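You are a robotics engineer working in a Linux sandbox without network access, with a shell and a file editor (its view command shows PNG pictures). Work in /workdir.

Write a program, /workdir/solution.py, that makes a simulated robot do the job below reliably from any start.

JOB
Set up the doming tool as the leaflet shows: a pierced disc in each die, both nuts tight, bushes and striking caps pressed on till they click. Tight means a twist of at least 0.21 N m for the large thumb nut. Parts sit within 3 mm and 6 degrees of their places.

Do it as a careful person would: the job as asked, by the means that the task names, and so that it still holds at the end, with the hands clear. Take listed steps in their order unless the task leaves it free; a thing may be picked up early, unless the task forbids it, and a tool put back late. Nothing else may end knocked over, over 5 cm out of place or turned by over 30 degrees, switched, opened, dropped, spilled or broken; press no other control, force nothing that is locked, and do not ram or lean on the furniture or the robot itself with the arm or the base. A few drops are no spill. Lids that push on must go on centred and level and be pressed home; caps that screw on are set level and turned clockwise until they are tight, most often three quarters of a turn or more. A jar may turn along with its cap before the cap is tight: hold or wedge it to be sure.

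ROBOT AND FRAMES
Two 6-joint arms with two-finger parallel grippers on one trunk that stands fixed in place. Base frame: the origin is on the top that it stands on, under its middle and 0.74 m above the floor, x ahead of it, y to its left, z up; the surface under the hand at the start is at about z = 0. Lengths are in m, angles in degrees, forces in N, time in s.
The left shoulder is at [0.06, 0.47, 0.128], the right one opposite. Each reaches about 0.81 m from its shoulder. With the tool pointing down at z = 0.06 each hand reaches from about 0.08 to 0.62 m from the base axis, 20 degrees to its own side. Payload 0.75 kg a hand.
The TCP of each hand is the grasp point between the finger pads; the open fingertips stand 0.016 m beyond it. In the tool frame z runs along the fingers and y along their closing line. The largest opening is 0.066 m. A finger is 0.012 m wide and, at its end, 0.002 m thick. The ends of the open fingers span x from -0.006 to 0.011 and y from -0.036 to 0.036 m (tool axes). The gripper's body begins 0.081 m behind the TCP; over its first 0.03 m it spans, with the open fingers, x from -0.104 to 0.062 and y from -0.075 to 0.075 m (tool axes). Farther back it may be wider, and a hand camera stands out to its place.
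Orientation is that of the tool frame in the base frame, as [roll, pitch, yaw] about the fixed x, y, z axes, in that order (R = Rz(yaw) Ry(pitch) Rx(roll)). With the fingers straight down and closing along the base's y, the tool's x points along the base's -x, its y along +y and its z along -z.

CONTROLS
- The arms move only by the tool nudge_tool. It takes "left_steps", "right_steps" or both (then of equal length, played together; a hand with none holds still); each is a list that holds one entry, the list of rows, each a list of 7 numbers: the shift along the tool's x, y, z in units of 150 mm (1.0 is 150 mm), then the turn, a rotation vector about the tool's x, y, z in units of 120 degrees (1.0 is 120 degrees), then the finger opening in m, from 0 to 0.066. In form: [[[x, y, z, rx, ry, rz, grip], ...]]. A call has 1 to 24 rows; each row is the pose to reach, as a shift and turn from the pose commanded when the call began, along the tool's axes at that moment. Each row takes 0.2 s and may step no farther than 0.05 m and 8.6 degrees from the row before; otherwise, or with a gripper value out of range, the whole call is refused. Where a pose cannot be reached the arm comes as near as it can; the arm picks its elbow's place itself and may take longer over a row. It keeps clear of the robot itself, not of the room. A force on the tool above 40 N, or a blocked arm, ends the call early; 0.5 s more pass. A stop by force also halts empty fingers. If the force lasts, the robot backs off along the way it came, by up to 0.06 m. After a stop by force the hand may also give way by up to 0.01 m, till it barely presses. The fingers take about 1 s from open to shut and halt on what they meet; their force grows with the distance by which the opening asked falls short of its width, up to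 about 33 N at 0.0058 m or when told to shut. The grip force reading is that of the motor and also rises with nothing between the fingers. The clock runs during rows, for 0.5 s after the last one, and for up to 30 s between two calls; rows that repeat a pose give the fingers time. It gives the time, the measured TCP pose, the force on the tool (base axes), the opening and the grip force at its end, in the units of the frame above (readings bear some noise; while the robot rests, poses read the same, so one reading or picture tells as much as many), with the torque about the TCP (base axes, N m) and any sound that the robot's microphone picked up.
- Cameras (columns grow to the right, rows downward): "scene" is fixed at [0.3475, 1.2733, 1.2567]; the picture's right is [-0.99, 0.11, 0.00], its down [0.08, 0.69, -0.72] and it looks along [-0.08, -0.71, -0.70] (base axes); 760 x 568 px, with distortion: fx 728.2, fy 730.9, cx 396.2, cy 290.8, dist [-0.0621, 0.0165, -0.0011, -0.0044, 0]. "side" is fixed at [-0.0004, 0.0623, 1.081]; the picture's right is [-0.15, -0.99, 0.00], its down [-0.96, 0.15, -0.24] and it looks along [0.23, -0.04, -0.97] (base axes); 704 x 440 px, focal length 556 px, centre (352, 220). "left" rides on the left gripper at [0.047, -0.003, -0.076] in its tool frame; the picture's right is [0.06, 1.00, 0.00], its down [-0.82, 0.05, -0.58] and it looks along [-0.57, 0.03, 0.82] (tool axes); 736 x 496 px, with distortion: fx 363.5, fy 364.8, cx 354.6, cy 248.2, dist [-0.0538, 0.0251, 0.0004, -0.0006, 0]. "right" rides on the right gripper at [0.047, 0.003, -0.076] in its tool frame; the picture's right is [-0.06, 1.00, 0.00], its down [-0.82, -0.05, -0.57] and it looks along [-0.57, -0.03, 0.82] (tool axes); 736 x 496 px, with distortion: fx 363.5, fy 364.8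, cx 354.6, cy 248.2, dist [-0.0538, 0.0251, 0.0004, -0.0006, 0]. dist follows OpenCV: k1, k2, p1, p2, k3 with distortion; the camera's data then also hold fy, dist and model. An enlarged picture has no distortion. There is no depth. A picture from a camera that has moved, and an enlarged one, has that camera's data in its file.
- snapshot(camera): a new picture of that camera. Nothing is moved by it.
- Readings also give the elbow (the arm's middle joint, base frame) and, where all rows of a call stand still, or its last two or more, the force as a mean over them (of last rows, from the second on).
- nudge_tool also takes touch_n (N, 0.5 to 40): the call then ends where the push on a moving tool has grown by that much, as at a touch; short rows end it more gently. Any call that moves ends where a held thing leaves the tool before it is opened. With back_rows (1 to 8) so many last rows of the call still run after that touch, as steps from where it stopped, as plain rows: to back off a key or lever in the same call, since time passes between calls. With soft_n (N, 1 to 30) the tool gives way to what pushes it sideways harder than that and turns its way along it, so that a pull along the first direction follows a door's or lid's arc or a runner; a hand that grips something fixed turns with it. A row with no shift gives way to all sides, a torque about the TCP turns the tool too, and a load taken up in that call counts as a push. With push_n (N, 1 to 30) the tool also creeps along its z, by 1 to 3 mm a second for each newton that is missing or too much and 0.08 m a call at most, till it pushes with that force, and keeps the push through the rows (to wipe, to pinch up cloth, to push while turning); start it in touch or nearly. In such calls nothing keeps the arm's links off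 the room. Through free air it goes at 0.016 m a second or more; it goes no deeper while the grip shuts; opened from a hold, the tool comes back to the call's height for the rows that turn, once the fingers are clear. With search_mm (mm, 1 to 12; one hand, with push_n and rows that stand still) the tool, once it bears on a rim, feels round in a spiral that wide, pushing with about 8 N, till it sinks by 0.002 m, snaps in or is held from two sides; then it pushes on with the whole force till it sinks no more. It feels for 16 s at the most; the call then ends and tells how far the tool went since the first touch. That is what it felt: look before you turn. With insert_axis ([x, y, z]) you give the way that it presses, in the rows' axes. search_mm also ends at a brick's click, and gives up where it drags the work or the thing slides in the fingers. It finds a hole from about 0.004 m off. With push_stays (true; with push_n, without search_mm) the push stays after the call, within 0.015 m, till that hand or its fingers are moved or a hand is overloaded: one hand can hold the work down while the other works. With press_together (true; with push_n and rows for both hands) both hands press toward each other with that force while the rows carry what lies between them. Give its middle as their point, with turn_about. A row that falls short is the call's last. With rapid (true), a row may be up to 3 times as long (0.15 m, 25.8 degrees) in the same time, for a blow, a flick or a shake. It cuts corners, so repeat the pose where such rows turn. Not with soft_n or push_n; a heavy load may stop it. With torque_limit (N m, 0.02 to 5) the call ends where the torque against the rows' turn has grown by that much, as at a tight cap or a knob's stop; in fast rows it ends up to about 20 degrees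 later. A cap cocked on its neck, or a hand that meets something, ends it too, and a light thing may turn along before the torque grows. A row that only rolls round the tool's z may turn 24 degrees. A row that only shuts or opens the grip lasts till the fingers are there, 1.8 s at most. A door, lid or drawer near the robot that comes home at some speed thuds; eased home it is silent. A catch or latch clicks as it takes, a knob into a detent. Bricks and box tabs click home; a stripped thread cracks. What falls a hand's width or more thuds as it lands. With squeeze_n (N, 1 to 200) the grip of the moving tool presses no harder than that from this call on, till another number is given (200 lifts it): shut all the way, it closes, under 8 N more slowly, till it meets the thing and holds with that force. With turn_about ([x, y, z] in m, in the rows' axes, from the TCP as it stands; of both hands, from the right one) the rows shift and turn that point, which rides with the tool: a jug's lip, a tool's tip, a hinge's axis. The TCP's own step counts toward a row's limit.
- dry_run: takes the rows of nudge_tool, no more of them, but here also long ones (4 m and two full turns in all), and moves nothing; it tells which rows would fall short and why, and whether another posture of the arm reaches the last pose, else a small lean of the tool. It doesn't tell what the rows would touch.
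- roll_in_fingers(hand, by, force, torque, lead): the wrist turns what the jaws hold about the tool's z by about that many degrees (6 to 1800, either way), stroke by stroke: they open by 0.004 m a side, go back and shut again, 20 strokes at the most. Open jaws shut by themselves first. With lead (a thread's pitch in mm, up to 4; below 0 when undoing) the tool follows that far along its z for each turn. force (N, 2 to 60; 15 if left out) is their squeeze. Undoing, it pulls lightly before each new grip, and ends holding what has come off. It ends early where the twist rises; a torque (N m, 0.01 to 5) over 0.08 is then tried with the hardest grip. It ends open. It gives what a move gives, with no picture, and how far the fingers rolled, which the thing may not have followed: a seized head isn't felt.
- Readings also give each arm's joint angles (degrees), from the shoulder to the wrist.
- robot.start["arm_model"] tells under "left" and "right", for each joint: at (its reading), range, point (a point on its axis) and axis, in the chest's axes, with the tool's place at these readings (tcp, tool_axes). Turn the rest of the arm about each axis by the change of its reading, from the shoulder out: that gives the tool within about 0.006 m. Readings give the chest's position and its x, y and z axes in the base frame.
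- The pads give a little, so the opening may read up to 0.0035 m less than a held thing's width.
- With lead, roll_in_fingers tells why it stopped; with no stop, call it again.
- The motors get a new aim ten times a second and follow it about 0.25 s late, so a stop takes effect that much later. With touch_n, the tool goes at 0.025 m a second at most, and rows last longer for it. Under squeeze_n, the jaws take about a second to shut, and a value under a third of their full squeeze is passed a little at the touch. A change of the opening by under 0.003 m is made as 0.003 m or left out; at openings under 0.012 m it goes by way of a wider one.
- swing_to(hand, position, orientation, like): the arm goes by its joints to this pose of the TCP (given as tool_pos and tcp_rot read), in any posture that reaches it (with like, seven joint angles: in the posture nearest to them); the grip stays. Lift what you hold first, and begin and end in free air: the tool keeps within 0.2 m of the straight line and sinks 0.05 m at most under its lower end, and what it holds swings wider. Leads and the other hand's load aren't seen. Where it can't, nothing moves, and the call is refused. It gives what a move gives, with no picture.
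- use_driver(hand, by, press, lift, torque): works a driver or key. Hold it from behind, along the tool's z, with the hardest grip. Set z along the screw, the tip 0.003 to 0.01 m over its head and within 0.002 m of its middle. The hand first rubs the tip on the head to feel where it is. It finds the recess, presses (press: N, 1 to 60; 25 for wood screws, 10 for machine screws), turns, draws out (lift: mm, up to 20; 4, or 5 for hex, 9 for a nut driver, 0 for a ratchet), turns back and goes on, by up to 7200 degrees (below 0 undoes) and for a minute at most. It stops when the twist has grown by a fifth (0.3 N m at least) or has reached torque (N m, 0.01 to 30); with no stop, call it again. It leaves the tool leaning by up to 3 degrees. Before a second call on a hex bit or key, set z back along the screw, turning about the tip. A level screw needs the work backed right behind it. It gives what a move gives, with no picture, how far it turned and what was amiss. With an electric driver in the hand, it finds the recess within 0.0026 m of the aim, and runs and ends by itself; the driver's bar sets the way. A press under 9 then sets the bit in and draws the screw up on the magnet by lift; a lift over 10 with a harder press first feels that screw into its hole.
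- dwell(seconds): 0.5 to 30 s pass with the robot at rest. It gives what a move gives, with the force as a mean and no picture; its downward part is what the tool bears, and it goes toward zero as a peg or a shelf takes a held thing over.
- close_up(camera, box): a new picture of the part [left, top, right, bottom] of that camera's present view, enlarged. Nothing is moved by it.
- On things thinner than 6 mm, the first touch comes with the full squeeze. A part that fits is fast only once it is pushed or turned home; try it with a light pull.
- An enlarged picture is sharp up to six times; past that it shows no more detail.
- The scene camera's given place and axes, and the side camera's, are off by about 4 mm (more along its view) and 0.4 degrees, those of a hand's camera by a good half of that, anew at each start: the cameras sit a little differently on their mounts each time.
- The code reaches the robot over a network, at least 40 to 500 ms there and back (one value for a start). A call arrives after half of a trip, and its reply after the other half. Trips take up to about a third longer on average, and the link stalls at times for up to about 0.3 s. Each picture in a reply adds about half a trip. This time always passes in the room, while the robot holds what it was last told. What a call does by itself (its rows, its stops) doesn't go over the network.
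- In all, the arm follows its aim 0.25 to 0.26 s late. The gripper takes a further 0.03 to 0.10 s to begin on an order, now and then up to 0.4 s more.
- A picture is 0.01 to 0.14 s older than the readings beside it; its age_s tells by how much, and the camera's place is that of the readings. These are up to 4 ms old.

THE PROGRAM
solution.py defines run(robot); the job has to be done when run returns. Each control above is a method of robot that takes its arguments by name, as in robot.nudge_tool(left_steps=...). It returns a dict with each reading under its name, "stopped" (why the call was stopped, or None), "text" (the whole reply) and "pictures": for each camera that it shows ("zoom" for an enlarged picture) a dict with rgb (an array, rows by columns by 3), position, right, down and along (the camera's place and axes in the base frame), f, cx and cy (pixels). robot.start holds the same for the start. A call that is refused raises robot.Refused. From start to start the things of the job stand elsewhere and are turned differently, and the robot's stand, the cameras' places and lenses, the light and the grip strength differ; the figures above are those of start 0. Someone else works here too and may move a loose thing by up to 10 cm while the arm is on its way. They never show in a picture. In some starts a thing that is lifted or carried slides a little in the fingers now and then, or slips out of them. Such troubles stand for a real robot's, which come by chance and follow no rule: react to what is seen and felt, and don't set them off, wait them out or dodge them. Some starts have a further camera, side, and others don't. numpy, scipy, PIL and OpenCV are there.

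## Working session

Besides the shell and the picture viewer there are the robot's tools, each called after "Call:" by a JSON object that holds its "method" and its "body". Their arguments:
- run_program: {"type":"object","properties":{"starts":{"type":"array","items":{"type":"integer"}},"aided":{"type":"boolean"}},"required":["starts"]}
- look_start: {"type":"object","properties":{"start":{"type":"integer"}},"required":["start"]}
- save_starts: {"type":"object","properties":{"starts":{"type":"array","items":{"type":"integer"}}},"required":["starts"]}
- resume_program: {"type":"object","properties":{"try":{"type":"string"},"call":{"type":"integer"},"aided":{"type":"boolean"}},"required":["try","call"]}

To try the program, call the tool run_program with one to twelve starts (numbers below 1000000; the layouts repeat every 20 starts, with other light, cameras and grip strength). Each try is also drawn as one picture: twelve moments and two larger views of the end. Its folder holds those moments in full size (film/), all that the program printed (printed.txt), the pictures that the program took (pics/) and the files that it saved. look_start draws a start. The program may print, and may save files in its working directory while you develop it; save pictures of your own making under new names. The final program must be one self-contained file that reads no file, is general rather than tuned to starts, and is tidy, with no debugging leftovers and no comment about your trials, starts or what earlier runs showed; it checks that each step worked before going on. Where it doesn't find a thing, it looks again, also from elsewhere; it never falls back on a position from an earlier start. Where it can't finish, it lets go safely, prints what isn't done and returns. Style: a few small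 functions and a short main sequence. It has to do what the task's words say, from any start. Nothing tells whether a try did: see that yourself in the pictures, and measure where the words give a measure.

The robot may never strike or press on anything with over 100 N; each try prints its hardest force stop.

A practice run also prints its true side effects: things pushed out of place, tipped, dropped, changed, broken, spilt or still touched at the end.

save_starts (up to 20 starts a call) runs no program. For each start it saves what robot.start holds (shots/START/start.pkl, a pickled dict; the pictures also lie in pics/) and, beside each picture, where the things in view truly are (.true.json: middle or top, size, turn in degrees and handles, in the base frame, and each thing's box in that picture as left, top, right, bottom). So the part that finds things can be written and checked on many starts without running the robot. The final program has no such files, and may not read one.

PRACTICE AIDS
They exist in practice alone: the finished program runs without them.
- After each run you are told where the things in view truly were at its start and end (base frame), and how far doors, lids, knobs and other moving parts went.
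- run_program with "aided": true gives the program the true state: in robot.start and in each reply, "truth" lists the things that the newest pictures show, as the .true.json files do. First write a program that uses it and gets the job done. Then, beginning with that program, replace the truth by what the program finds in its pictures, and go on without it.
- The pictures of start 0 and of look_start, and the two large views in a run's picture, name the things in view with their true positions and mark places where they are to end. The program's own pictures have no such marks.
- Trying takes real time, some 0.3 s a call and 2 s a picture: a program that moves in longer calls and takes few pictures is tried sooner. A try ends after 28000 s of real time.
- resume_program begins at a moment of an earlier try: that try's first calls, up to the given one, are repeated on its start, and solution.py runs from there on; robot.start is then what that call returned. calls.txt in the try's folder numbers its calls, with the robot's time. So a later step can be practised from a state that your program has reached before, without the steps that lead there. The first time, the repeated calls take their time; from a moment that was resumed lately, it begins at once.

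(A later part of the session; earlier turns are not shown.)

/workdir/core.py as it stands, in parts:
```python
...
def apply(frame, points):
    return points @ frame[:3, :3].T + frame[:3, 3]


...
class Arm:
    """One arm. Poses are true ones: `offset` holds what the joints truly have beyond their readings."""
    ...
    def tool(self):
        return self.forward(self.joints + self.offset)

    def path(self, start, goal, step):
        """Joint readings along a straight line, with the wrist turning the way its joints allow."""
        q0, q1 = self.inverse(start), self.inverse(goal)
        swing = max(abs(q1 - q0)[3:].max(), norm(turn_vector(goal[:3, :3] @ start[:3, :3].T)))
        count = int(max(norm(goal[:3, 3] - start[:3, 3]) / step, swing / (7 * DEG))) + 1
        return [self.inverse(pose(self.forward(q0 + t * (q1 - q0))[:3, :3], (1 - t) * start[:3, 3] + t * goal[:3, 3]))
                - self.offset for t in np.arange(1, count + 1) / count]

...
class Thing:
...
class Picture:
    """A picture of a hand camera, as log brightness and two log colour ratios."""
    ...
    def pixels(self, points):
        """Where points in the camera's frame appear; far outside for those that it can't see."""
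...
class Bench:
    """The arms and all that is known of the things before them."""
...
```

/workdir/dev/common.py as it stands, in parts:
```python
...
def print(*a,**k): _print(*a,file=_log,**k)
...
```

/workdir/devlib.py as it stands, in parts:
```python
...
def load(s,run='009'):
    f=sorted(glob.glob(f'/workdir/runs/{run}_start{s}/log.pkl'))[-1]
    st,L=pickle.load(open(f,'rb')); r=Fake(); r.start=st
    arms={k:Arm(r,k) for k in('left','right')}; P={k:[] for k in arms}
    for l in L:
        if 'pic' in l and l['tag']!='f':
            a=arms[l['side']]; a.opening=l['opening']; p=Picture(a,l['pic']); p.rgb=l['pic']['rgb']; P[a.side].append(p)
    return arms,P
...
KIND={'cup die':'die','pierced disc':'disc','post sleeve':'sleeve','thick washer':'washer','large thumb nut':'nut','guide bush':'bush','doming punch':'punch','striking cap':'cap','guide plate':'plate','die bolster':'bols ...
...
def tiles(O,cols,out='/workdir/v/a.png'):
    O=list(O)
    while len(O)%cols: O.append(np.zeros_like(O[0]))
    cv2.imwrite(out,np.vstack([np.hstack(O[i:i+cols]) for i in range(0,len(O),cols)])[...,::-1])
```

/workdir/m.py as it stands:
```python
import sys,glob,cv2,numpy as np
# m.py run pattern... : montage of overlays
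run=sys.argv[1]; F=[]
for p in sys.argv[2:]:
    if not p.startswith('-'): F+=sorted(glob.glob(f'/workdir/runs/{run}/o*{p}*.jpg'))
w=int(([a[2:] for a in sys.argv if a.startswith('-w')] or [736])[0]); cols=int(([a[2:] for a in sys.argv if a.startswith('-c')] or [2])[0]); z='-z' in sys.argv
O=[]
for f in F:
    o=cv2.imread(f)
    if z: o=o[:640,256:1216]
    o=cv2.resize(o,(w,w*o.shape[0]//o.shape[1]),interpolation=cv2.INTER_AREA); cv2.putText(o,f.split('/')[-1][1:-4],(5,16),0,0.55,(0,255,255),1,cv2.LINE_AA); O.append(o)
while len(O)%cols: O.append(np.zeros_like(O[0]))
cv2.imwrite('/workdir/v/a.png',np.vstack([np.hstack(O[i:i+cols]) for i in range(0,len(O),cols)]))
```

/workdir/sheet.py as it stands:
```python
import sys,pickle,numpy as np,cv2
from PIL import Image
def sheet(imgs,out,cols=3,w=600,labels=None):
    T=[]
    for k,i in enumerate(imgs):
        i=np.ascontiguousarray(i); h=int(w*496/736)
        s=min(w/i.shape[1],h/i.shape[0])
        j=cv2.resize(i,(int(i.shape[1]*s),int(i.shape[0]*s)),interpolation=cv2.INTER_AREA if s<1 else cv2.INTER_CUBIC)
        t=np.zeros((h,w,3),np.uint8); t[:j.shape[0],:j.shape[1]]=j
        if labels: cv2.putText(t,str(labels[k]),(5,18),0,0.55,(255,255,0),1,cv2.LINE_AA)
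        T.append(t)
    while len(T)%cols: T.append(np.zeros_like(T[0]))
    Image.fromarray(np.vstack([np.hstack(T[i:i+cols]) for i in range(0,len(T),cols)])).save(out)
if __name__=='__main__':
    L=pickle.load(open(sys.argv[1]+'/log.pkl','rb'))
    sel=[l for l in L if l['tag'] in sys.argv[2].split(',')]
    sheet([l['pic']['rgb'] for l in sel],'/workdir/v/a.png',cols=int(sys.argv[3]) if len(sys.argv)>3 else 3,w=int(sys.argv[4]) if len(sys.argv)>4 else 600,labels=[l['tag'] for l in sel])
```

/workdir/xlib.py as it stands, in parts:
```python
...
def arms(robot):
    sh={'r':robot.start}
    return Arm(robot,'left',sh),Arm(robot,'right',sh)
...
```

View /workdir/runs/030_start2/film.png

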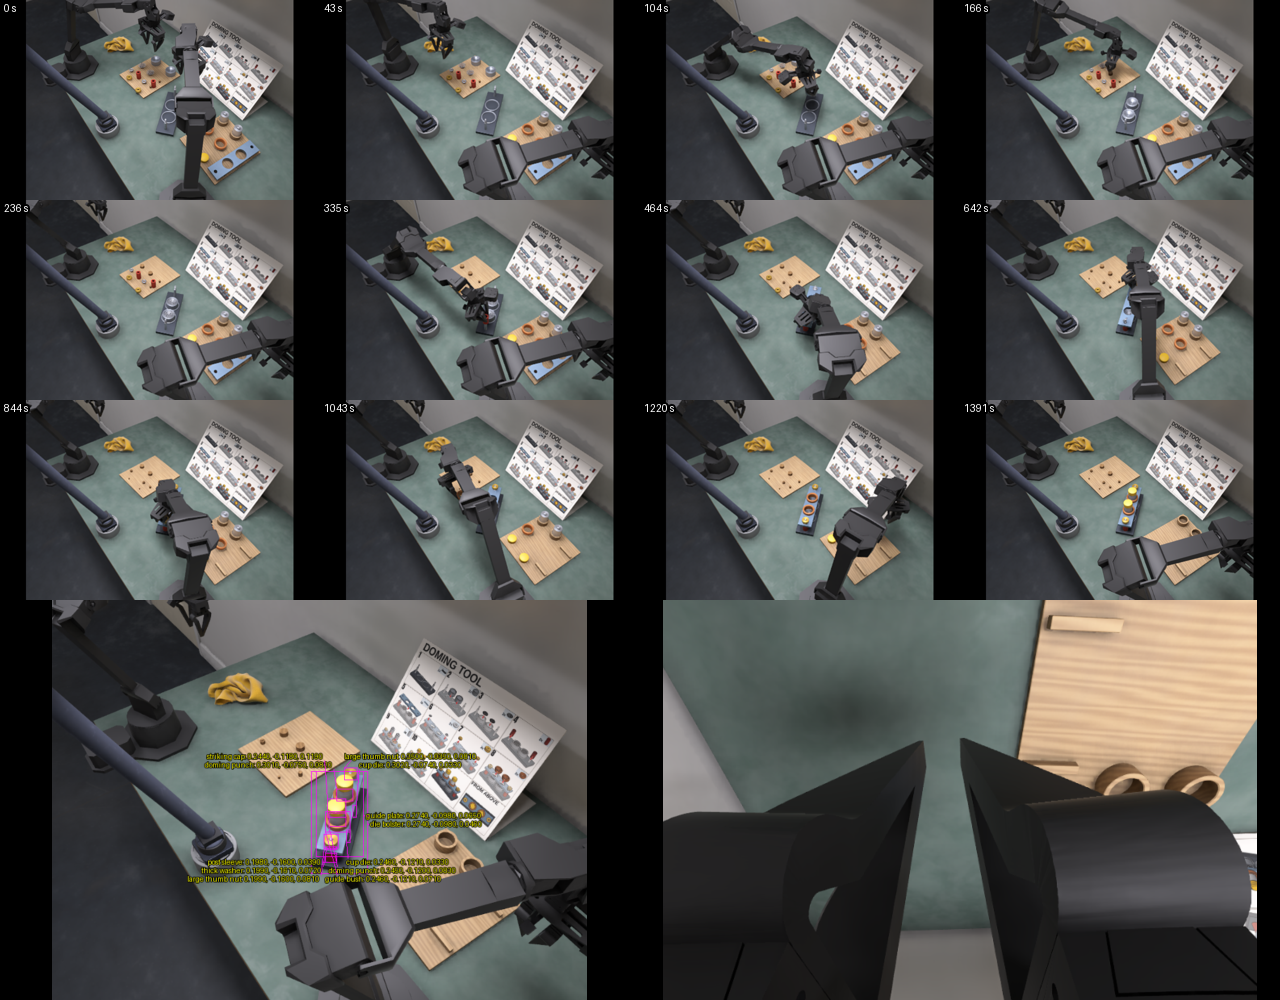

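```bash
cd /workdir && grep -v -E "found| assembly " runs/030_start2/log.txt | cut -c1-250 | grep -E "disc|washer|bush|lowered" | head -90
```

```text
  53  115s l  lowered  [-0.0 0.6 7.3]-1 [0.1 -0.6 4.8]-0 [0.5 -0.7 1.2]-0 [0.6 -0.8 1.1]4 [0.6 -0.8 1.1]9 55.1
  76  149s l  lowered  [-0.1 -0.9 4.6]-6 [0.1 -0.1 0.2]-2 55.1
  80  153s l  leg disc [347.9 170.3 24.6] lean 0 tool 10 pitch 10 cost 0.7 
  83  159s l disc check [-1.1 1.1 0.2][-1.1 0.3 0.1] 1.03
  86  165s l disc grip open 40.5 [3.5 -5.1 11.5]
  91  175s l disc hand [-1.9 -0.1 0.2][-0.0 0.1 -0.0] 1.06 1.07 
  93  177s l disc hand [0.3 -0.2 -0.2][-0.0 -0.2 -0.0] 1.05 1.23 
  96  181s l  lowered  [0.2 -0.6 2.3]4 [0.3 -0.7 2.1]10 [0.4 -0.8 2.0]12 40.1
 100  185s l disc seat [0.8 0.0 1.1][-0.5 -0.9 0.0] 1.05
== checkpoint 100 disc 06:04:54
 100  185s l  leg disc [343.7 245.5 24.6] lean 1 tool 20 pitch 20 cost 1.7 
 105  200s l disc check [0.0 -0.2 -0.5][-0.2 -0.2 0.0] 1.08
 108  205s l disc grip open 40.5 [7.2 -1.7 11.0]
 112  214s l disc hand [-4.3 0.2 -0.1][-0.0 -0.1 -0.0] 0.63 0.76 
 114  216s l disc hand [1.3 0.3 0.0][-0.0 0.0 -0.0] 0.75 0.89 
 120  223s l  lowered  [-1.4 0.1 1.2]4 [-0.3 -1.3 1.3]10 [-0.3 -1.5 1.3]7 40.1
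 124  227s l disc seat [-1.1 1.8 0.1][-0.1 0.0 0.0] 0.52
disc: it doesn't sit in its seat
 143  263s r disc seat [-0.0 2.4 -0.4][0.6 1.0 0.0] 0.99
== checkpoint 143 disc 06:06:25
 169  305s l  lowered  [0.3 0.6 73.5]4 [-1.4 -0.4 70.0]3 [0.4 0.1 65.3]3 [0.1 0.0 54.6]3 [0.2 -0.6 49.2]6 [-0.5 -0.5 35.6]4 [-0.8 -0.2 21.3]5 [-0.8 0.4 6.6]4 [-0.5 -0.1 0.8]8 [-0.5 -0.1 0.8]6 [-0.2 -0.7 0.8]9 22.4
 196  345s l  lowered  [-0.1 -0.1 74.4]2 [0.1 -0.7 70.2]2 [0.4 -0.5 66.9]1 [0.9 -1.0 52.1]4 [1.2 -1.1 38.7]3 [0.8 -1.3 29.4]8 [0.5 0.0 15.1]-1 [0.2 -0.9 5.3]6 [0.2 -0.9 2.4]6 [0.2 -0.8 2.0]5 [-0.1 -1.0 0.1]8 22.4
 221  382s r  lowered  [-0.2 -0.4 32.0]1 [-0.0 -0.4 28.0]1 [0.2 -0.1 23.6]1 [-0.8 0.1 8.7]1 [-0.1 0.4 0.1]4 57.5
 225  386s l  leg washer [278.4 251.7 21.0] lean 0 tool 10 pitch 10 cost 0.2 
 230  396s l washer check [-1.2 1.1 0.5][-0.6 0.3 0.1] 1.15
 235  404s l washer grip open 23.1 [0.9 -1.3 12.4]
 239  410s l washer hand [-0.7 -0.1 0.2][-0.0 0.8 0.0] 0.95 1.02 
 241  412s l washer hand [-0.8 -0.2 0.0][-0.0 0.2 0.0] 0.97 0.98 
 250  423s l  lowered  [0.1 0.3 22.6]1 [0.6 -1.5 18.6]3 [0.4 -1.1 12.0]2 [0.6 -1.4 2.7]11 [0.6 -1.6 2.7]13 [0.8 -1.6 2.7]15 23.1
 254  428s l washer seat [-0.0 -0.5 0.6][-1.2 0.0 0.0] 1.09
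== checkpoint 254 washer 06:10:00
 254  428s r  leg washer [284.1 136.9 21.4] lean 0 tool 20 pitch 20 cost 1.7 
 259  441s r washer check [-3.1 -0.7 0.3][-0.0 0.5 -0.0] 1.07
 262  446s r washer grip open 22.4 [-0.9 -0.1 12.7]
 266  452s r washer hand [-0.2 -1.0 -0.8][-0.4 1.2 0.2] 0.81 1.13 SLID
 268  454s r washer hand [-0.1 -0.1 0.0][0.0 -0.1 -0.0] 1.16 1.17 
 277  467s r  lowered  [-0.2 -0.3 20.2]3 [0.5 1.2 17.4]6 [0.2 1.3 16.7]10 [-0.3 2.1 12.5]8 [-0.8 2.6 2.9]14 [-1.0 2.8 3.0]13 [-1.1 3.7 3.2]20 20.1
 281  470s r washer seat [1.1 -3.2 -0.2][-0.1 0.1 -0.0] 0.20
washer: it doesn't sit in its seat
 297  500s r washer seat [2.2 -0.9 -0.1][0.6 0.3 -0.0] 0.78
== checkpoint 297 washer 06:11:22
 320  536s l  lowered  [-0.2 -0.2 12.7]-0 [-0.2 0.4 10.1]3 [-0.2 0.3 8.2]1 [0.0 0.0 8.1]2 [0.7 -0.7 5.1]3 [0.4 -0.5 1.1]2 [0.4 -0.6 0.3]1 28.2
 439  744s r  lowered  [0.3 -0.1 12.0]4 [1.6 1.1 11.0]7 [2.3 1.8 10.5]15 28.9
 448  754s r  lowered  [-0.2 -0.4 12.5]2 [2.2 0.0 10.7]7 [2.3 0.3 10.3]8 [2.6 1.4 9.7]16 28.9
 458  765s r  lowered  [-0.4 -0.3 13.4]3 [-0.0 0.3 8.5]2 [0.0 0.2 5.2]3 [0.3 1.3 5.1]17 [0.5 1.8 5.0]18 28.9
 469  778s r  lowered  [0.3 -0.3 12.3]3 [0.1 -0.3 8.5]3 [-0.3 -0.8 5.0]4 [1.0 1.6 4.4]13 [1.9 3.8 -0.1]5 28.9
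 560  953s r  leg bush [334.5 -364.2 20.4] lean 0 tool 0 pitch 0 cost 0.0 
 564  962s r bush check [-1.0 0.2 0.0][0.2 0.3 -0.1] 1.27
 567  967s r bush grip open 52.4 [2.7 1.1 27.7]
 571  974s r bush hand [-0.0 -0.9 -0.6][-0.5 -0.7 -0.0] 1.19 1.20 
 573  976s r bush hand [0.1 0.2 0.1][-0.1 0.3 -0.0] 1.23 1.23 
 578  982s r  lowered  [-0.4 -0.1 10.1]2 [-0.5 -0.2 9.2]8 [-2.6 -1.4 5.5]8 [-2.5 -2.0 4.5]12 [-2.4 -1.9 4.4]16 52.0
 581  986s r bush hand [-3.1 -0.5 -0.7][1.4 -12.2 -0.6] 0.76 1.23 SLID
 584  989s r bush hand [0.3 0.1 -0.0][-0.0 0.7 0.0] 1.22 1.27 
 589  996s r  lowered  [0.5 -0.3 10.1]6 [-1.8 -1.6 7.1]7 [-1.7 -1.6 7.0]13 [-1.6 -1.5 6.9]13 51.7
 592 1000s r bush hand [-3.9 -0.3 -2.1][1.4 -17.2 0.6] 0.75 1.33 SLID
 596 1008s r bush hand [0.9 -0.0 0.8][0.2 0.6 0.1] 1.39 1.39 
 598 1010s r bush hand [-0.2 0.3 -0.0][0.0 -0.4 0.0] 1.38 1.38 
 607 1020s r  lowered  [0.3 -1.4 9.4]-1 [-0.2 -0.3 7.4]6 [-0.9 0.0 6.5]8 [-1.3 0.3 4.4]12 [-1.0 0.4 4.4]8 [-0.9 0.4 4.4]14 51.0
 610 1024s r bush hand [1.6 0.4 0.1][-2.1 9.0 -0.9] 1.10 1.36 SLID
 614 1033s r bush hand [-1.1 0.3 -0.2][-0.1 0.1 -0.0] 1.36 1.36 
 618 1039s r  lowered  [-0.6 0.1 8.2]2 [-0.8 0.0 7.8]11 [-0.9 -0.2 7.6]12 51.0
bush: it doesn't go in
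 621 1045s r bush hand [0.1 -0.7 -0.2][-0.0 -0.9 -0.0] 1.37 1.37 
 623 1047s r bush hand [-0.1 -0.3 -0.2][0.1 -0.1 0.0] 1.39 1.39 
 626 1051s r  lowered  [-0.5 0.1 1.8]1 [-0.2 0.3 1.2]7 [-0.3 0.3 1.1]12 51.0
 630 1055s r bush check [-0.4 0.5 0.8][0.2 -0.5 -0.2] 1.41
 645 1086s r  leg bush [179.5 -19.5 11.7] lean 0 tool 0 pitch 0 cost 0.0 
 651 1101s r bush check [-0.2 -0.4 0.1][-0.3 -0.1 0.1] 1.36
 654 1106s r bush grip open 52.4 [0.8 3.4 26.0]
 658 1112s r bush hand [-1.1 -1.0 -0.3][-0.1 -1.1 -0.0] 1.01 1.09 
 660 1114s r bush hand [0.7 0.4 -0.9][-0.1 1.0 0.0] 1.23 1.23 
 663 1118s r  lowered  [0.4 0.5 10.4]8 [0.3 0.2 9.7]10 [0.4 0.2 9.7]13 52.4
 666 1121s r bush hand [-0.5 -0.0 -0.3][-0.2 -2.0 -0.0] 1.22 1.22 
 668 1123s r bush hand [-0.0 0.3 -0.0][0.0 0.3 0.0] 1.24 1.24 
 673 1130s r  lowered  [-0.4 0.6 11.3]3 [-1.1 -0.0 9.0]9 [-1.4 -0.5 7.8]11 [-1.9 -0.6 7.0]10 [-2.1 -0.9 6.2]14 52.4
 676 1133s r bush hand [-2.9 -0.6 -0.9][0.1 -14.9 0.4] 0.71 1.23 SLID
 679 1137s r bush hand [-0.3 0.3 -0.4][0.0 1.0 0.0] 1.30 1.32 
 685 1146s r  lowered  [-0.1 -0.6 9.8]2 [-0.1 -0.8 6.2]2 [-0.7 -0.8 3.6]6 [-0.6 -0.9 3.5]10 [-0.6 -0.9 3.5]14 52.4
 689 1149s r bush seat [-1.6 -0.7 1.6][0.3 -1.0 -0.0] 1.34
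 692 1154s r bush check [-0.1 -0.3 1.1][-0.0 0.5 -0.0] 1.30
== checkpoint 704 bush 06:24:56
 704 1170s r  leg bush [341.9 -279.3 20.0] lean 0 tool 0 pitch 0 cost 0.0 
 707 1174s r bush check [-0.9 -0.2 0.8][0.3 0.3 -0.2] 1.32
 710 1180s r bush grip open 51.3 [3.4 1.0 27.8]
 714 1186s r bush hand [-0.3 -1.1 0.4][0.0 -0.5 -0.0] 0.88 0.86 
 716 1187s r bush hand [0.4 0.4 -0.5][-0.2 0.4 -0.0] 1.23 1.23 
 723 1196s r  lowered  [0.1 -0.4 10.7]2 [-0.6 0.1 6.1]1 [0.2 -0.3 2.9]4 [-0.5 -0.4 0.7]6 [-0.5 -0.4 0.6]6 [-0.4 -0.2 0.4]11 51.3
 727 1200s r bush seat [-0.0 -0.5 0.4][0.0 0.4 -0.0] 1.28
 730 1204s r bush check [-0.2 0.0 0.2][-0.0 0.6 0.1] 1.32
```

```bash
cd /workdir && grep -v -E "found" runs/030_start0/log.txt | cut -c1-250 | sed -n '22,58p'; echo; grep -E " disc |lowered" runs/030_start5/log.txt | head -20; ls runs/030_start13 | head -80; sed -n '118,132p' runs/030_start13/calls.txt | cut -c1-200
```

```text
  78  144s l bolster assembly [-0.1 0.2 -0.2][0.0 -0.0 -0.1] 0.69
== checkpoint 78 die 06:04:05
  78  144s l  leg disc [351.8 279.4 25.1] lean 0 tool 0 pitch 0 cost 0.0 
  81  150s l disc check [0.2 -0.5 -0.7][-0.8 1.4 0.0] 1.16
  86  157s l disc grip open 40.2 [4.3 -2.7 9.6]
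  90  163s l disc hand [-0.1 -0.2 0.4][-0.1 0.4 -0.0] 1.00 1.11 
  90  163s l bolster assembly [-0.0 -0.3 0.1][0.0 -0.0 0.0] 0.64
  92  165s l disc hand [0.1 -0.0 0.2][-0.1 0.2 -0.0] 1.05 1.09 
  92  165s l bolster assembly [-0.0 -0.2 0.2][0.0 -0.0 0.0] 0.63
  98  172s l  lowered  [0.5 0.2 4.2]9 [0.6 0.1 4.1]13 [0.7 -0.1 4.1]17 40.2
 101  175s l disc hand [-0.0 0.3 0.4][-0.1 -0.1 -0.0] 1.12 1.14 
 101  175s l bolster assembly [0.2 0.0 -0.2][0.0 -0.0 0.1] 0.63
 103  177s l disc hand [0.1 -0.1 0.2][-0.1 0.4 0.0] 1.06 1.08 
 103  177s l bolster assembly [-0.3 -0.0 -0.1][0.0 -0.0 -0.0] 0.62
 109  184s l  lowered  [0.2 -0.1 3.9]10 [0.3 -0.2 3.8]14 [0.6 -0.5 3.8]16 40.2
 112  188s l disc hand [0.1 0.2 0.2][-0.0 0.2 -0.0] 1.06 1.13 
 112  188s l bolster assembly [0.1 0.0 -0.0][0.0 -0.0 0.1] 0.61
 114  189s l disc hand [-0.1 -0.0 0.1][-0.0 -0.3 0.0] 1.07 1.10 
 114  189s l bolster assembly [0.3 0.1 0.0][0.0 -0.0 0.0] 0.61
 120  196s l  lowered  [0.5 -0.6 3.6]8 [0.4 -0.7 3.6]12 [0.4 -0.7 3.6]14 40.2
 123  200s l disc hand [-0.1 -0.2 -0.0][-0.0 -0.3 0.0] 1.06 1.09 
 123  200s l bolster assembly [-0.2 0.0 0.0][0.0 0.0 -0.1] 0.64
 125  201s l disc hand [-0.1 -0.0 0.1][-0.0 -0.1 -0.0] 1.09 1.03 
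 125  201s l bolster assembly [-0.1 -0.1 0.1][0.0 -0.0 0.0] 0.65
 131  208s l  lowered  [-0.5 1.0 3.1]9 [-0.3 0.4 3.3]15 [-0.2 0.3 3.3]18 39.8
 135  212s l disc seat [-1.0 -0.9 0.9][1.7 0.2 -0.0] 1.08
 135  212s l bolster assembly [0.1 -0.1 -0.1][0.0 0.0 0.1] 0.62
== checkpoint 135 disc 06:05:46
 135  212s l  leg disc [351.9 353.4 24.2] lean 1 tool 9 pitch 10 cost 0.6 
 138  217s l disc check [0.8 0.7 -0.7][-0.2 0.7 0.0] 1.27
 141  222s l disc grip open 40.2 [6.3 0.2 12.2]
 146  234s l disc hand [-1.0 0.1 -0.1][-0.0 -0.3 -0.0] 1.10 1.11 
 146  234s l bolster assembly [-1.0 0.6 0.1][0.0 -0.0 -0.0] 0.62
 148  235s l disc hand [-0.0 0.1 0.1][0.0 -0.2 0.0] 1.08 1.10 
 148  235s l bolster assembly [0.1 -0.2 0.3][0.0 -0.0 0.0] 0.59
 152  240s l  lowered  [-0.2 -0.3 3.2]4 [-0.1 -0.4 1.0]6 [-0.1 -0.4 1.0]6 [0.4 -1.4 1.0]10 40.2
 156  243s l disc seat [0.8 1.1 0.5][0.7 0.5 0.0] 1.08

  52  106s l  lowered  [-0.5 0.1 6.8]-1 [0.5 0.1 1.6]-1 [0.4 -0.2 0.1]4 55.2
  74  137s l  lowered  [-1.1 0.3 7.2]-2 [-0.1 -0.8 3.0]-1 [-0.4 -0.1 -0.1]2 55.2
  78  140s l  leg disc [294.3 331.4 24.4] lean 0 tool 0 pitch 0 cost 0.0 
  81  145s l disc check [-2.1 -0.9 0.9][-0.2 1.2 0.0] 1.07
  84  150s l disc grip open 40.3 [2.1 -1.1 12.9]
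  88  157s l disc hand [-1.2 0.1 -0.1][0.0 -0.0 -0.0] 1.01 1.01 
  90  158s l disc hand [0.2 0.2 -0.2][0.1 -0.1 0.0] 1.02 1.09 
  94  163s l  lowered  [-0.3 0.1 0.5]7 40.0
  98  167s l disc seat [-1.0 0.2 -0.0][-1.0 -1.1 -0.0] 1.01
== checkpoint 98 disc 06:04:34
  98  167s l  leg disc [294.0 407.1 24.3] lean 0 tool 0 pitch 0 cost 0.0 
 101  172s l disc check [-0.6 -0.9 0.9][0.5 -1.8 -0.1] 1.09
 104  177s l disc grip open 40.3 [2.3 -1.2 12.4]
 108  184s l disc hand [0.4 0.2 0.4][0.0 0.6 -0.0] 1.11 1.01 
 110  185s l disc hand [-0.2 -0.1 0.3][0.0 0.4 0.0] 1.11 1.09 
 114  190s l  lowered  [-0.4 -0.6 3.5]3 [-0.7 0.2 1.1]8 [-0.7 0.1 1.1]10 [-0.7 0.0 1.1]14 40.0
 118  194s l disc seat [-0.0 -0.2 -0.8][0.1 -0.1 -0.0] 1.09
== checkpoint 118 disc 06:05:09
 142  226s l  lowered  [0.7 -0.4 74.3]2 [-0.2 0.7 70.2]2 [-0.3 0.4 66.5]3 [-0.4 0.6 53.6]4 [-0.0 -0.1 40.7]4 [-0.5 0.5 26.0]3 [0.3 0.2 13.2]5 [0.0 -0.4 0.6]4 [0.6 -0.6 -0.3]2 22.6
 172  263s l  lowered  [0.4 0.3 74.9]2 [-1.6 -0.9 72.2]3 [-1.6 -0.8 68.7]5 [-1.5 -0.8 56.1]3 [-0.9 -0.7 43.2]4 [-1.1 -0.0 30.5]4 [-1.7 0.1 18.9]5 [-1.6 0.6 4.4]4 [-1.5 0.5 2.1]11 [-1.4 0.5 2.0]7 [-1.4 0.3 2.0]14 22.3
calls.txt
ck0034.pkl
ck0061.pkl
ck0106.pkl
film
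film.png
log.txt
o0004_found.jpg
o0007_found.jpg
o0009_found.jpg
o0011_found.jpg
o0013_found.jpg
o0015_found.jpg
o0017_found.jpg
o0021_found.jpg
o0024_found.jpg
o0026_found.jpg
o0028_found.jpg
o0030_found.jpg
o0032_found.jpg
o0034_found.jpg
o0040_checkdie.jpg
o0047_handdie.jpg
o0049_handdie.jpg
o0061_seatdie.jpg
o0066_checkdie.jpg
o0073_handdie.jpg
o0075_handdie.jpg
o0081_checkdie.jpg
o0086_checkdie.jpg
o0093_handdie.jpg
o0095_handdie.jpg
o0106_seatdie.jpg
o0109_checkdisc.jpg
o0116_handdisc.jpg
o0118_handdisc.jpg
pics
printed.txt
solution.py
118 239.5 s snapshot
119 241.3 s nudge_tool
120 242.8 s nudge_tool
121 244.2 s nudge_tool
122 245.7 s nudge_tool
123 247.1 s nudge_tool
124 248.8 s nudge_tool
125 250.7 s nudge_tool
126 254.2 s nudge_tool
127 255.4 s nudge_tool
128 257.0 s nudge_tool
129 261.3 s nudge_tool
130 262.6 s nudge_tool
131 264.4 s nudge_tool
132 265.6 s nudge_tool
```

```bash
cd /workdir && python3 m.py 030_start2 0114_ 0124_ 0573_ 0581_ 0660_ 0668_ -c2 -w760 -z && ls -la v/a.png; python3 -c "
import json,glob
f=glob.glob('shots/2/pics/*left*.true.json')[0]; print(open(f).read()[:900])"; grep " assembly " runs/030_start2/log.txt | awk '$1>=560 && $1<=735' | cut -c1-100
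```

```text
-rw-r--r-- 1 agent agent 2475386 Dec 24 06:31 v/a.png
{"time_s": 0.0, "things": [{"name": "die bolster", "centre": [0.274, -0.098, 0.046], "size": [0.24, 0.08, 0.091], "yaw": 40.0, "tilt": 0, "foot_top_z": [0.0, 0.091], "box": [-32, -16, 210, 139]}, {"name": "guide plate", "centre": [0.33, -0.446, 0.026], "size": [0.228, 0.058, 0.01], "yaw": -5.0, "tilt": 0, "foot_top_z": [0.021, 0.031]}, {"name": "cup die", "centre": [0.423, 0.229, 0.024], "size": [0.056, 0.056, 0.03], "yaw": -87.0, "tilt": 0, "foot_top_z": [0.009, 0.039], "box": [431, 151, 503, 222]}, {"name": "pierced disc", "centre": [0.342, 0.247, 0.024], "size": [0.041, 0.041, 0.001], "yaw": -87.0, "tilt": 0, "foot_top_z": [0.023, 0.024], "box": [484, 63, 539, 120]}, {"name": "post sleeve", "centre": [0.281, 0.186, 0.03], "size": [0.023, 0.024, 0.042], "yaw": 84.0, "tilt": 0, "foot_top_z": [0.009, 0.051], "box": [427, -14, 480, 17]}, {"name": "thick washer", "centre": [0.276, 0.253, 0
 571  974s r bolster assembly [0.1 0.3 -0.5][-0.0 0.0 -0.1] 0.61
 573  976s r bolster assembly [0.7 0.6 -0.5][-0.0 0.0 -0.1] 0.58
 581  986s r bolster assembly [0.0 0.4 -0.4][-0.0 0.0 -0.1] 0.63
 584  989s r bolster assembly [-0.1 -0.0 -0.2][-0.0 0.0 0.1] 0.57
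 592 1000s r bolster assembly [0.1 0.1 0.1][-0.0 0.0 0.0] 0.58
 596 1008s r bolster assembly [-2.2 -0.1 0.3][-0.0 -0.0 0.0] 0.49
 598 1010s r bolster assembly [0.3 0.1 0.5][0.0 -0.0 -0.0] 0.52
 610 1024s r bolster assembly [-0.2 -0.7 -0.0][0.0 -0.0 -0.1] 0.46
 614 1033s r bolster assembly [0.3 -0.2 0.4][0.0 -0.0 0.1] 0.61
 645 1086s l bolster assembly [1.2 1.0 -0.6][-0.0 -0.0 -0.1] 0.71
 658 1112s r bolster assembly [0.4 -0.3 -0.4][-0.0 0.0 0.0] 0.62
 660 1114s r bolster assembly [0.4 0.5 -0.0][-0.0 0.0 -0.0] 0.61
 666 1121s r bolster assembly [-0.8 -0.3 0.1][0.0 0.0 -0.1] 0.60
 668 1123s r bolster assembly [0.7 0.2 -0.3][-0.0 0.0 0.1] 0.61
 676 1133s r bolster assembly [0.1 -0.5 -0.1][-0.0 0.0 0.0] 0.62
 679 1137s r bolster assembly [-0.5 0.1 -0.2][0.0 0.0 -0.2] 0.59
 689 1149s r bolster assembly [-1.4 -1.0 1.0][0.0 -0.0 0.2] 0.68
 714 1186s r bolster assembly [1.0 -0.3 0.5][0.0 -0.0 0.0] 0.59
 716 1187s r bolster assembly [-0.3 0.5 -0.0][0.0 -0.0 0.0] 0.57
 727 1200s r bolster assembly [0.1 -0.5 0.3][0.0 -0.0 -0.0] 0.65
```

View /workdir/v/a.png

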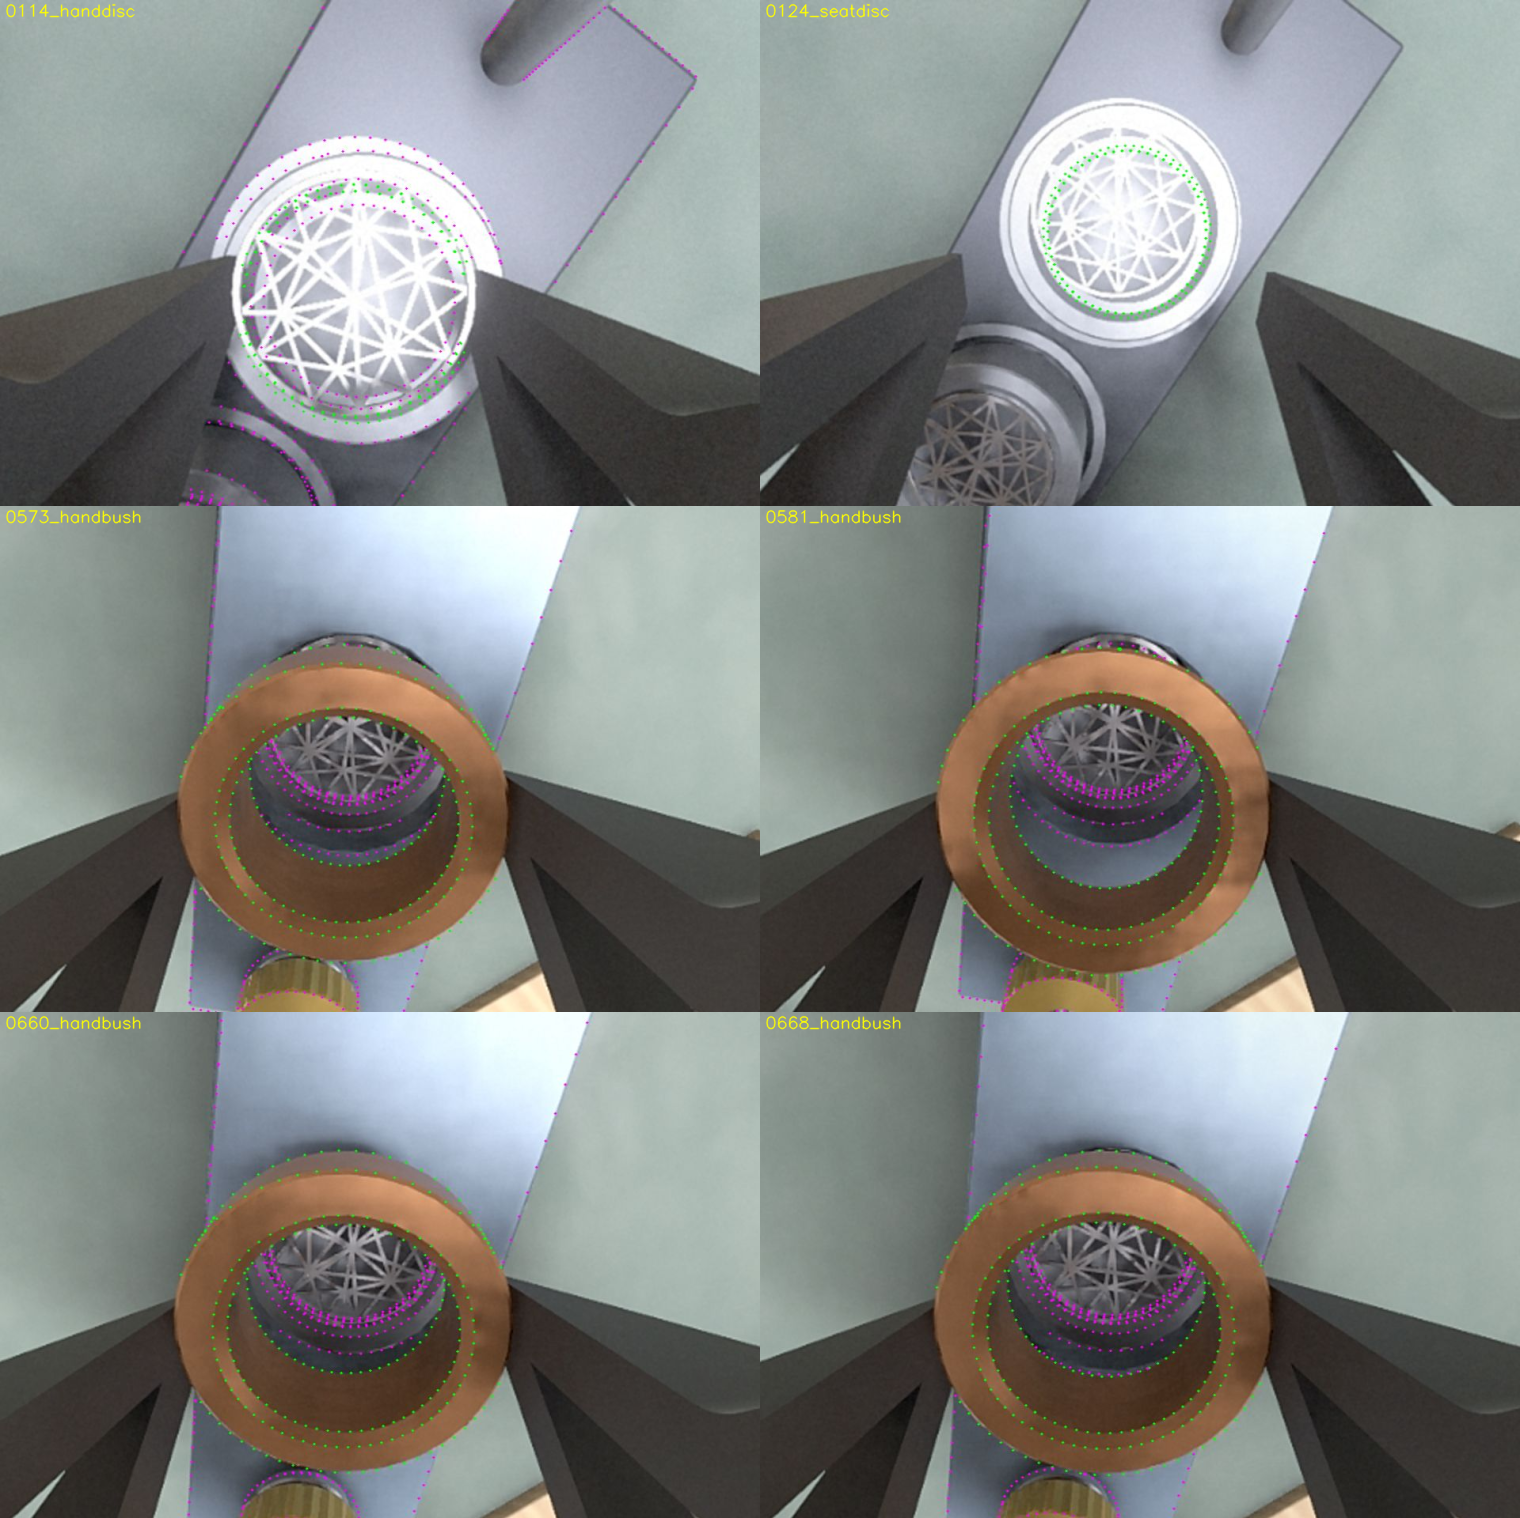

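```bash
cd /workdir && python3 m.py 030_start13 0109_ 0116_ 0118_ -c2 -w760 -z && python3 - <<'E'
import cv2,glob,numpy as np
a=cv2.imread('v/a.png'); fs=sorted(glob.glob('runs/030_start13/film/*')); print(fs)
E
ls runs/030_start13/pics | tail -5
```

```text
['runs/030_start13/film/00_0s.png', 'runs/030_start13/film/01_17s.png', 'runs/030_start13/film/02_33s.png', 'runs/030_start13/film/03_54s.png', 'runs/030_start13/film/04_95s.png', 'runs/030_start13/film/05_109s.png', 'runs/030_start13/film/06_129s.png', 'runs/030_start13/film/07_151s.png', 'runs/030_start13/film/08_177s.png', 'runs/030_start13/film/09_208s.png', 'runs/030_start13/film/10_235s.png', 'runs/030_start13/film/11_266s.png']
134_right.png
142_right.json
142_right.png
144_right.json
144_right.png
```

View /workdir/v/a.png

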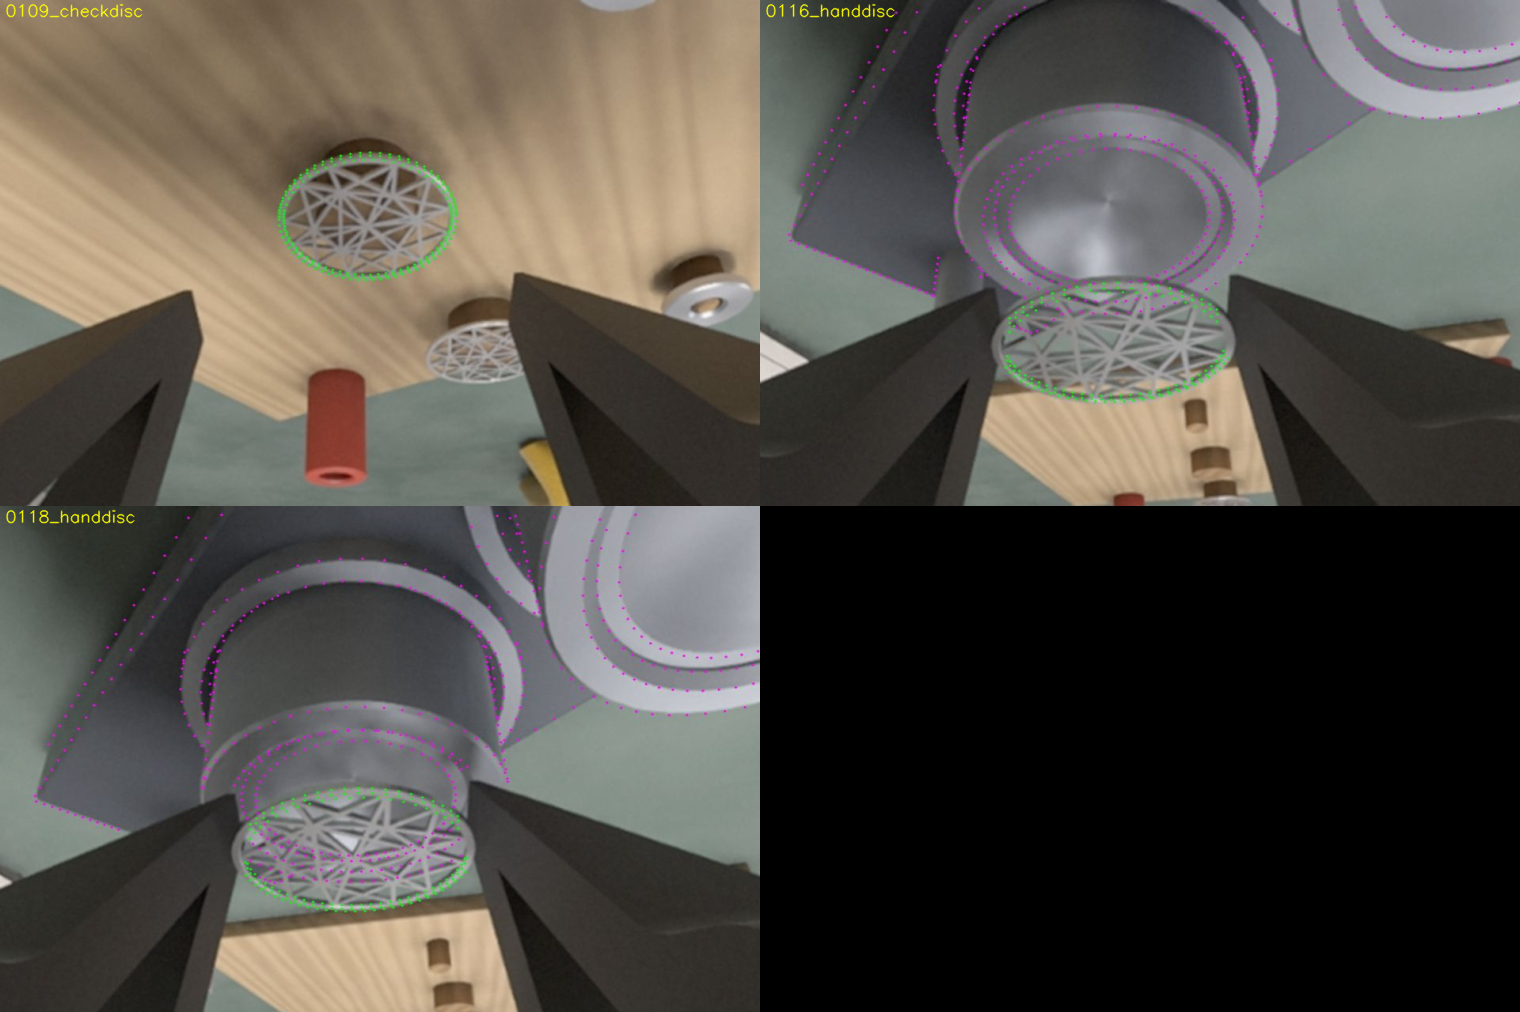

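```bash
cd /workdir && cat devlib.py | head -60; ls runs/030_start2/pics | head -8; cat runs/030_start2/pics/$(ls runs/030_start2/pics | sed -n 20p | sed 's/png/json/'); echo; cat t4.py | head -30
```

```text
from core import *
import pickle,glob,time,truth
from sheet import sheet
np.set_printoptions(precision=2,suppress=True,linewidth=200)
class Fake: pass
def load(s,run='009'):
    f=sorted(glob.glob(f'/workdir/runs/{run}_start{s}/log.pkl'))[-1]
    st,L=pickle.load(open(f,'rb')); r=Fake(); r.start=st
    arms={k:Arm(r,k) for k in('left','right')}; P={k:[] for k in arms}
    for l in L:
        if 'pic' in l and l['tag']!='f':
            a=arms[l['side']]; a.opening=l['opening']; p=Picture(a,l['pic']); p.rgb=l['pic']['rgb']; P[a.side].append(p)
    return arms,P
def dots(o,uv,scale=1,col=(0,255,0)):
    for u,v in (uv+.5)*scale-.5: cv2.circle(o,(int(u*16),int(v*16)),13,col,-1,cv2.LINE_AA,4)
def draw(p,things,scale=1,gamma=0.7,mask=True):
    o=(255*(p.rgb/255.)**gamma).astype(np.uint8)
    if mask: o[p.clear==0,2]=140
    o=cv2.resize(o,None,fx=scale,fy=scale,interpolation=cv2.INTER_CUBIC)
    for t in things:
        P,_=p.outline(t.shape,t.frame,[u for u in things if u is not t])
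        if len(P): dots(o,p.pixels(apply(inv(p.camera)@t.frame,P)),scale)
    return o
KIND={'cup die':'die','pierced disc':'disc','post sleeve':'sleeve','thick washer':'washer','large thumb nut':'nut','guide bush':'bush','doming punch':'punch','striking cap':'cap','guide plate':'plate','die bolster':'bolster'}
def calibrated(s,run='00[89]'):
    import os
    arms,P=load(s,run); f=f'/workdir/v/cal{s}.pkl'; al=P['left']+P['right']
    if not os.path.exists(f):
        B=[calibrate_arm(a,P[k]) for k,a in arms.items()]; join_arms(list(arms.values()),B,al)
        T=[B[0][0],B[1][0],B[0][1]]; q=calibrate_joints(al,T,(4,3,2)); print('cal',s,q)
        pickle.dump(([(a.offset,a.mount,a.table_colour) for a in arms.values()],[(t.kind,t.frame) for t in T]),open(f,'wb'))
    A,T=pickle.load(open(f,'rb'))
    for a,v in zip(arms.values(),A): a.offset,a.mount,a.table_colour=v
    for p in al: p.mask_fingers(); p.place_camera()
    return arms,al,[Thing(*t) for t in T]
def crop(p,t,others=(),half=0.045,size=300):
    c=apply(inv(p.camera),t.middle); u,v=p.pixels(c); k=size/(2*half*p.focal[0]/c[2])
    o=cv2.warpAffine((255*(p.rgb/255.)**.7).astype(np.uint8),np.array([[k,0,size/2-k*u],[0,k,size/2-k*v]]),(size,size),flags=cv2.INTER_CUBIC)
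    P,_=p.outline(t.shape,t.frame,others)
    if len(P): dots(o,(p.pixels(apply(inv(p.camera)@t.frame,P))-[u,v])*k+size/2)
    return o
def tiles(O,cols,out='/workdir/v/a.png'):
    O=list(O)
    while len(O)%cols: O.append(np.zeros_like(O[0]))
    cv2.imwrite(out,np.vstack([np.hstack(O[i:i+cols]) for i in range(0,len(O),cols)])[...,::-1])
000_left.json
000_left.png
000_right.json
000_right.png
000_scene.json
000_scene.png
000_side.json
000_side.png
{"position": [0.1769, -0.1586, 0.2919], "right": [0.1474, 0.9891, -0.0056], "down": [0.8981, -0.1315, 0.4196], "along": [0.4143, -0.0669, -0.9077], "f": 363.5, "cx": 354.6, "cy": 248.2, "fy": 364.8, "dist": [-0.0538, 0.0251, 0.0004, -0.0006, 0], "model": "radial", "age_s": 0.017}
from devlib import *
import sys
for s in map(int,sys.argv[1:]):
    arms,al,T=calibrated(s); tr=truth.things(s); off=T[2].frame[:3,3]-np.array([t for t in tr if t['name']=='die bolster'][0]['centre']); off[2]=0
    t0=time.time(); pl=find_slab(al,'plate',(-0.6,-0.2),np.arange(0,180,4)*DEG,0.021)
    for r in (8,5),(3,2): pl.frame,q=fit(al,pl.shape,pl.frame,spread(4,2,1,3),reaches=r)
    K=T+[pl]+[Thing('holder',T[1].frame@pose(position=np.array([88,y,9])*MM)) for y in (0,85)]; area=(0.12,T[0].frame[0,3]+0.15),(T[1].frame[1,3]-0.17,T[0].frame[1,3]+0.15); line='%d plate %.2f'%(s,q)
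    for k in 'sleeve','bush','cap','nut','die','punch','disc','washer':
        F=find_parts(al,k,2,K,area); K+=F; sc=[t[0].score for t in find_parts.trials if all(norm(t[0].middle-f.middle)>.015 for f in F)]
        line+=' | %s %s/%s'%(k[:3],','.join('%.2f'%f.score for f in F),'%.2f'%max(sc) if sc else '')
        if k=='disc': line+=' P'+','.join('%.2f'%piercing(sorted(al,key=lambda p:-p.nearness(t[1]))[:4],t[0],K[:-len(F)]) for t in find_parts.trials)
        for t in tr:
            if KIND[t['name']]==k:
                d=[norm(f.middle-off-t['centre'])/MM for f in F]
                if not d or min(d)>6: line+=' MISS%s %s'%(t['centre'],[(f.middle.round(3),f.frame[2,2].round(2)) for f in F]); continue
                f=F[np.argmin(d)]; tl=np.arccos(abs(f.frame[2,2]) if k in REVERSIBLE else f.frame[2,2])/DEG
                if abs(tl-t['tilt'])>5: line+=' TILT %.0f/%d'%(tl,t['tilt'])
    print(line,'%.0fs'%(time.time()-t0),flush=True)
    if len(sys.argv)==2: sheet([draw(p,K,mask=False) for p in al],'v/a.png',4,480)
```

```bash
cd /workdir && df -h . | tail -1; du -sh runs; ls runs/030_start2/pics | wc -l; grep -c snapshot runs/030_start2/calls.txt; cat > rp.py <<'E'
from core import *
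import pickle,glob,json,re,os
from devlib import crop,tiles,dots,draw,KIND
def bench_of(st):
    b=Bench.__new__(Bench); b.arms=[]; b.held=b.grasp=None
    for d in st['arms']: a=Arm.__new__(Arm); a.__dict__=dict(d); b.arms.append(a)
    b.arm=b.arms[st['active']]
    for k in('fixed','loose','assembly'): setattr(b,k,[Thing(*t) for t in st[k]])
    if st.get('held'): b.held,b.grasp=Thing(*st['held']),st['grasp']
    return b
def snaps(run):
    calls=[int(l.split()[0]) for l in open(f'/workdir/runs/{run}/calls.txt') if 'snapshot' in l]
    F=[f for f in sorted(glob.glob(f'/workdir/runs/{run}/pics/*.png'),key=lambda f:int(os.path.basename(f).split('_')[0])) if not os.path.basename(f).startswith('000_')]
    return dict(zip(calls[len(calls)-len(F):],F))
def picture(run,n,b,opening=None):
    f=snaps(run)[n]; d=json.load(open(f[:-3]+'json')); d['rgb']=cv2.imread(f)[...,::-1].copy()
    a=b.arms['right' in os.path.basename(f)]
    if opening: a.opening=opening
    p=Picture(a,d); p.rgb=d['rgb']; a.joints=p.joints; b.arm=a; return p
def ck(run,n):
    f=[f for f in sorted(glob.glob(f'/workdir/runs/{run}/ck*.pkl')) if int(f[-8:-4])<=n][-1]
    return bench_of(pickle.load(open(f,'rb')))
def rectify(p,frame,half=0.026,size=380,z=0.0009):
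    g=np.stack(np.meshgrid(np.linspace(-half,half,size),np.linspace(half,-half,size),[z]),-1)[:,:,0]
    uv=p.pixels(apply(inv(p.camera)@frame,g)).astype(np.float32)
    return cv2.remap(p.rgb,uv,None,cv2.INTER_CUBIC)
E
cat > t8.py <<'E'
from rp import *
O=[]
for run,ns in ('030_start0',(81,138,135,156)),('030_start2',(83,105,100,124)),('030_start5',(81,101,98,118)):
    for i,n in enumerate(ns):
        b=ck(run,n-1 if i<2 else n+30); p=picture(run,n,b,0.054)
        D=[t for t in (b.loose if i<2 else b.assembly) if t.kind=='disc']
        t=min(D,key=lambda t:norm(t.middle-p.arm.tool[:3,3])); O.append(rectify(p,t.frame))
tiles(O,4)
E
python3 t8.py && echo ok
```

```text
/dev/vda        252G  2.7G   79G   4% /
1.2G	runs
304
148
ok
```

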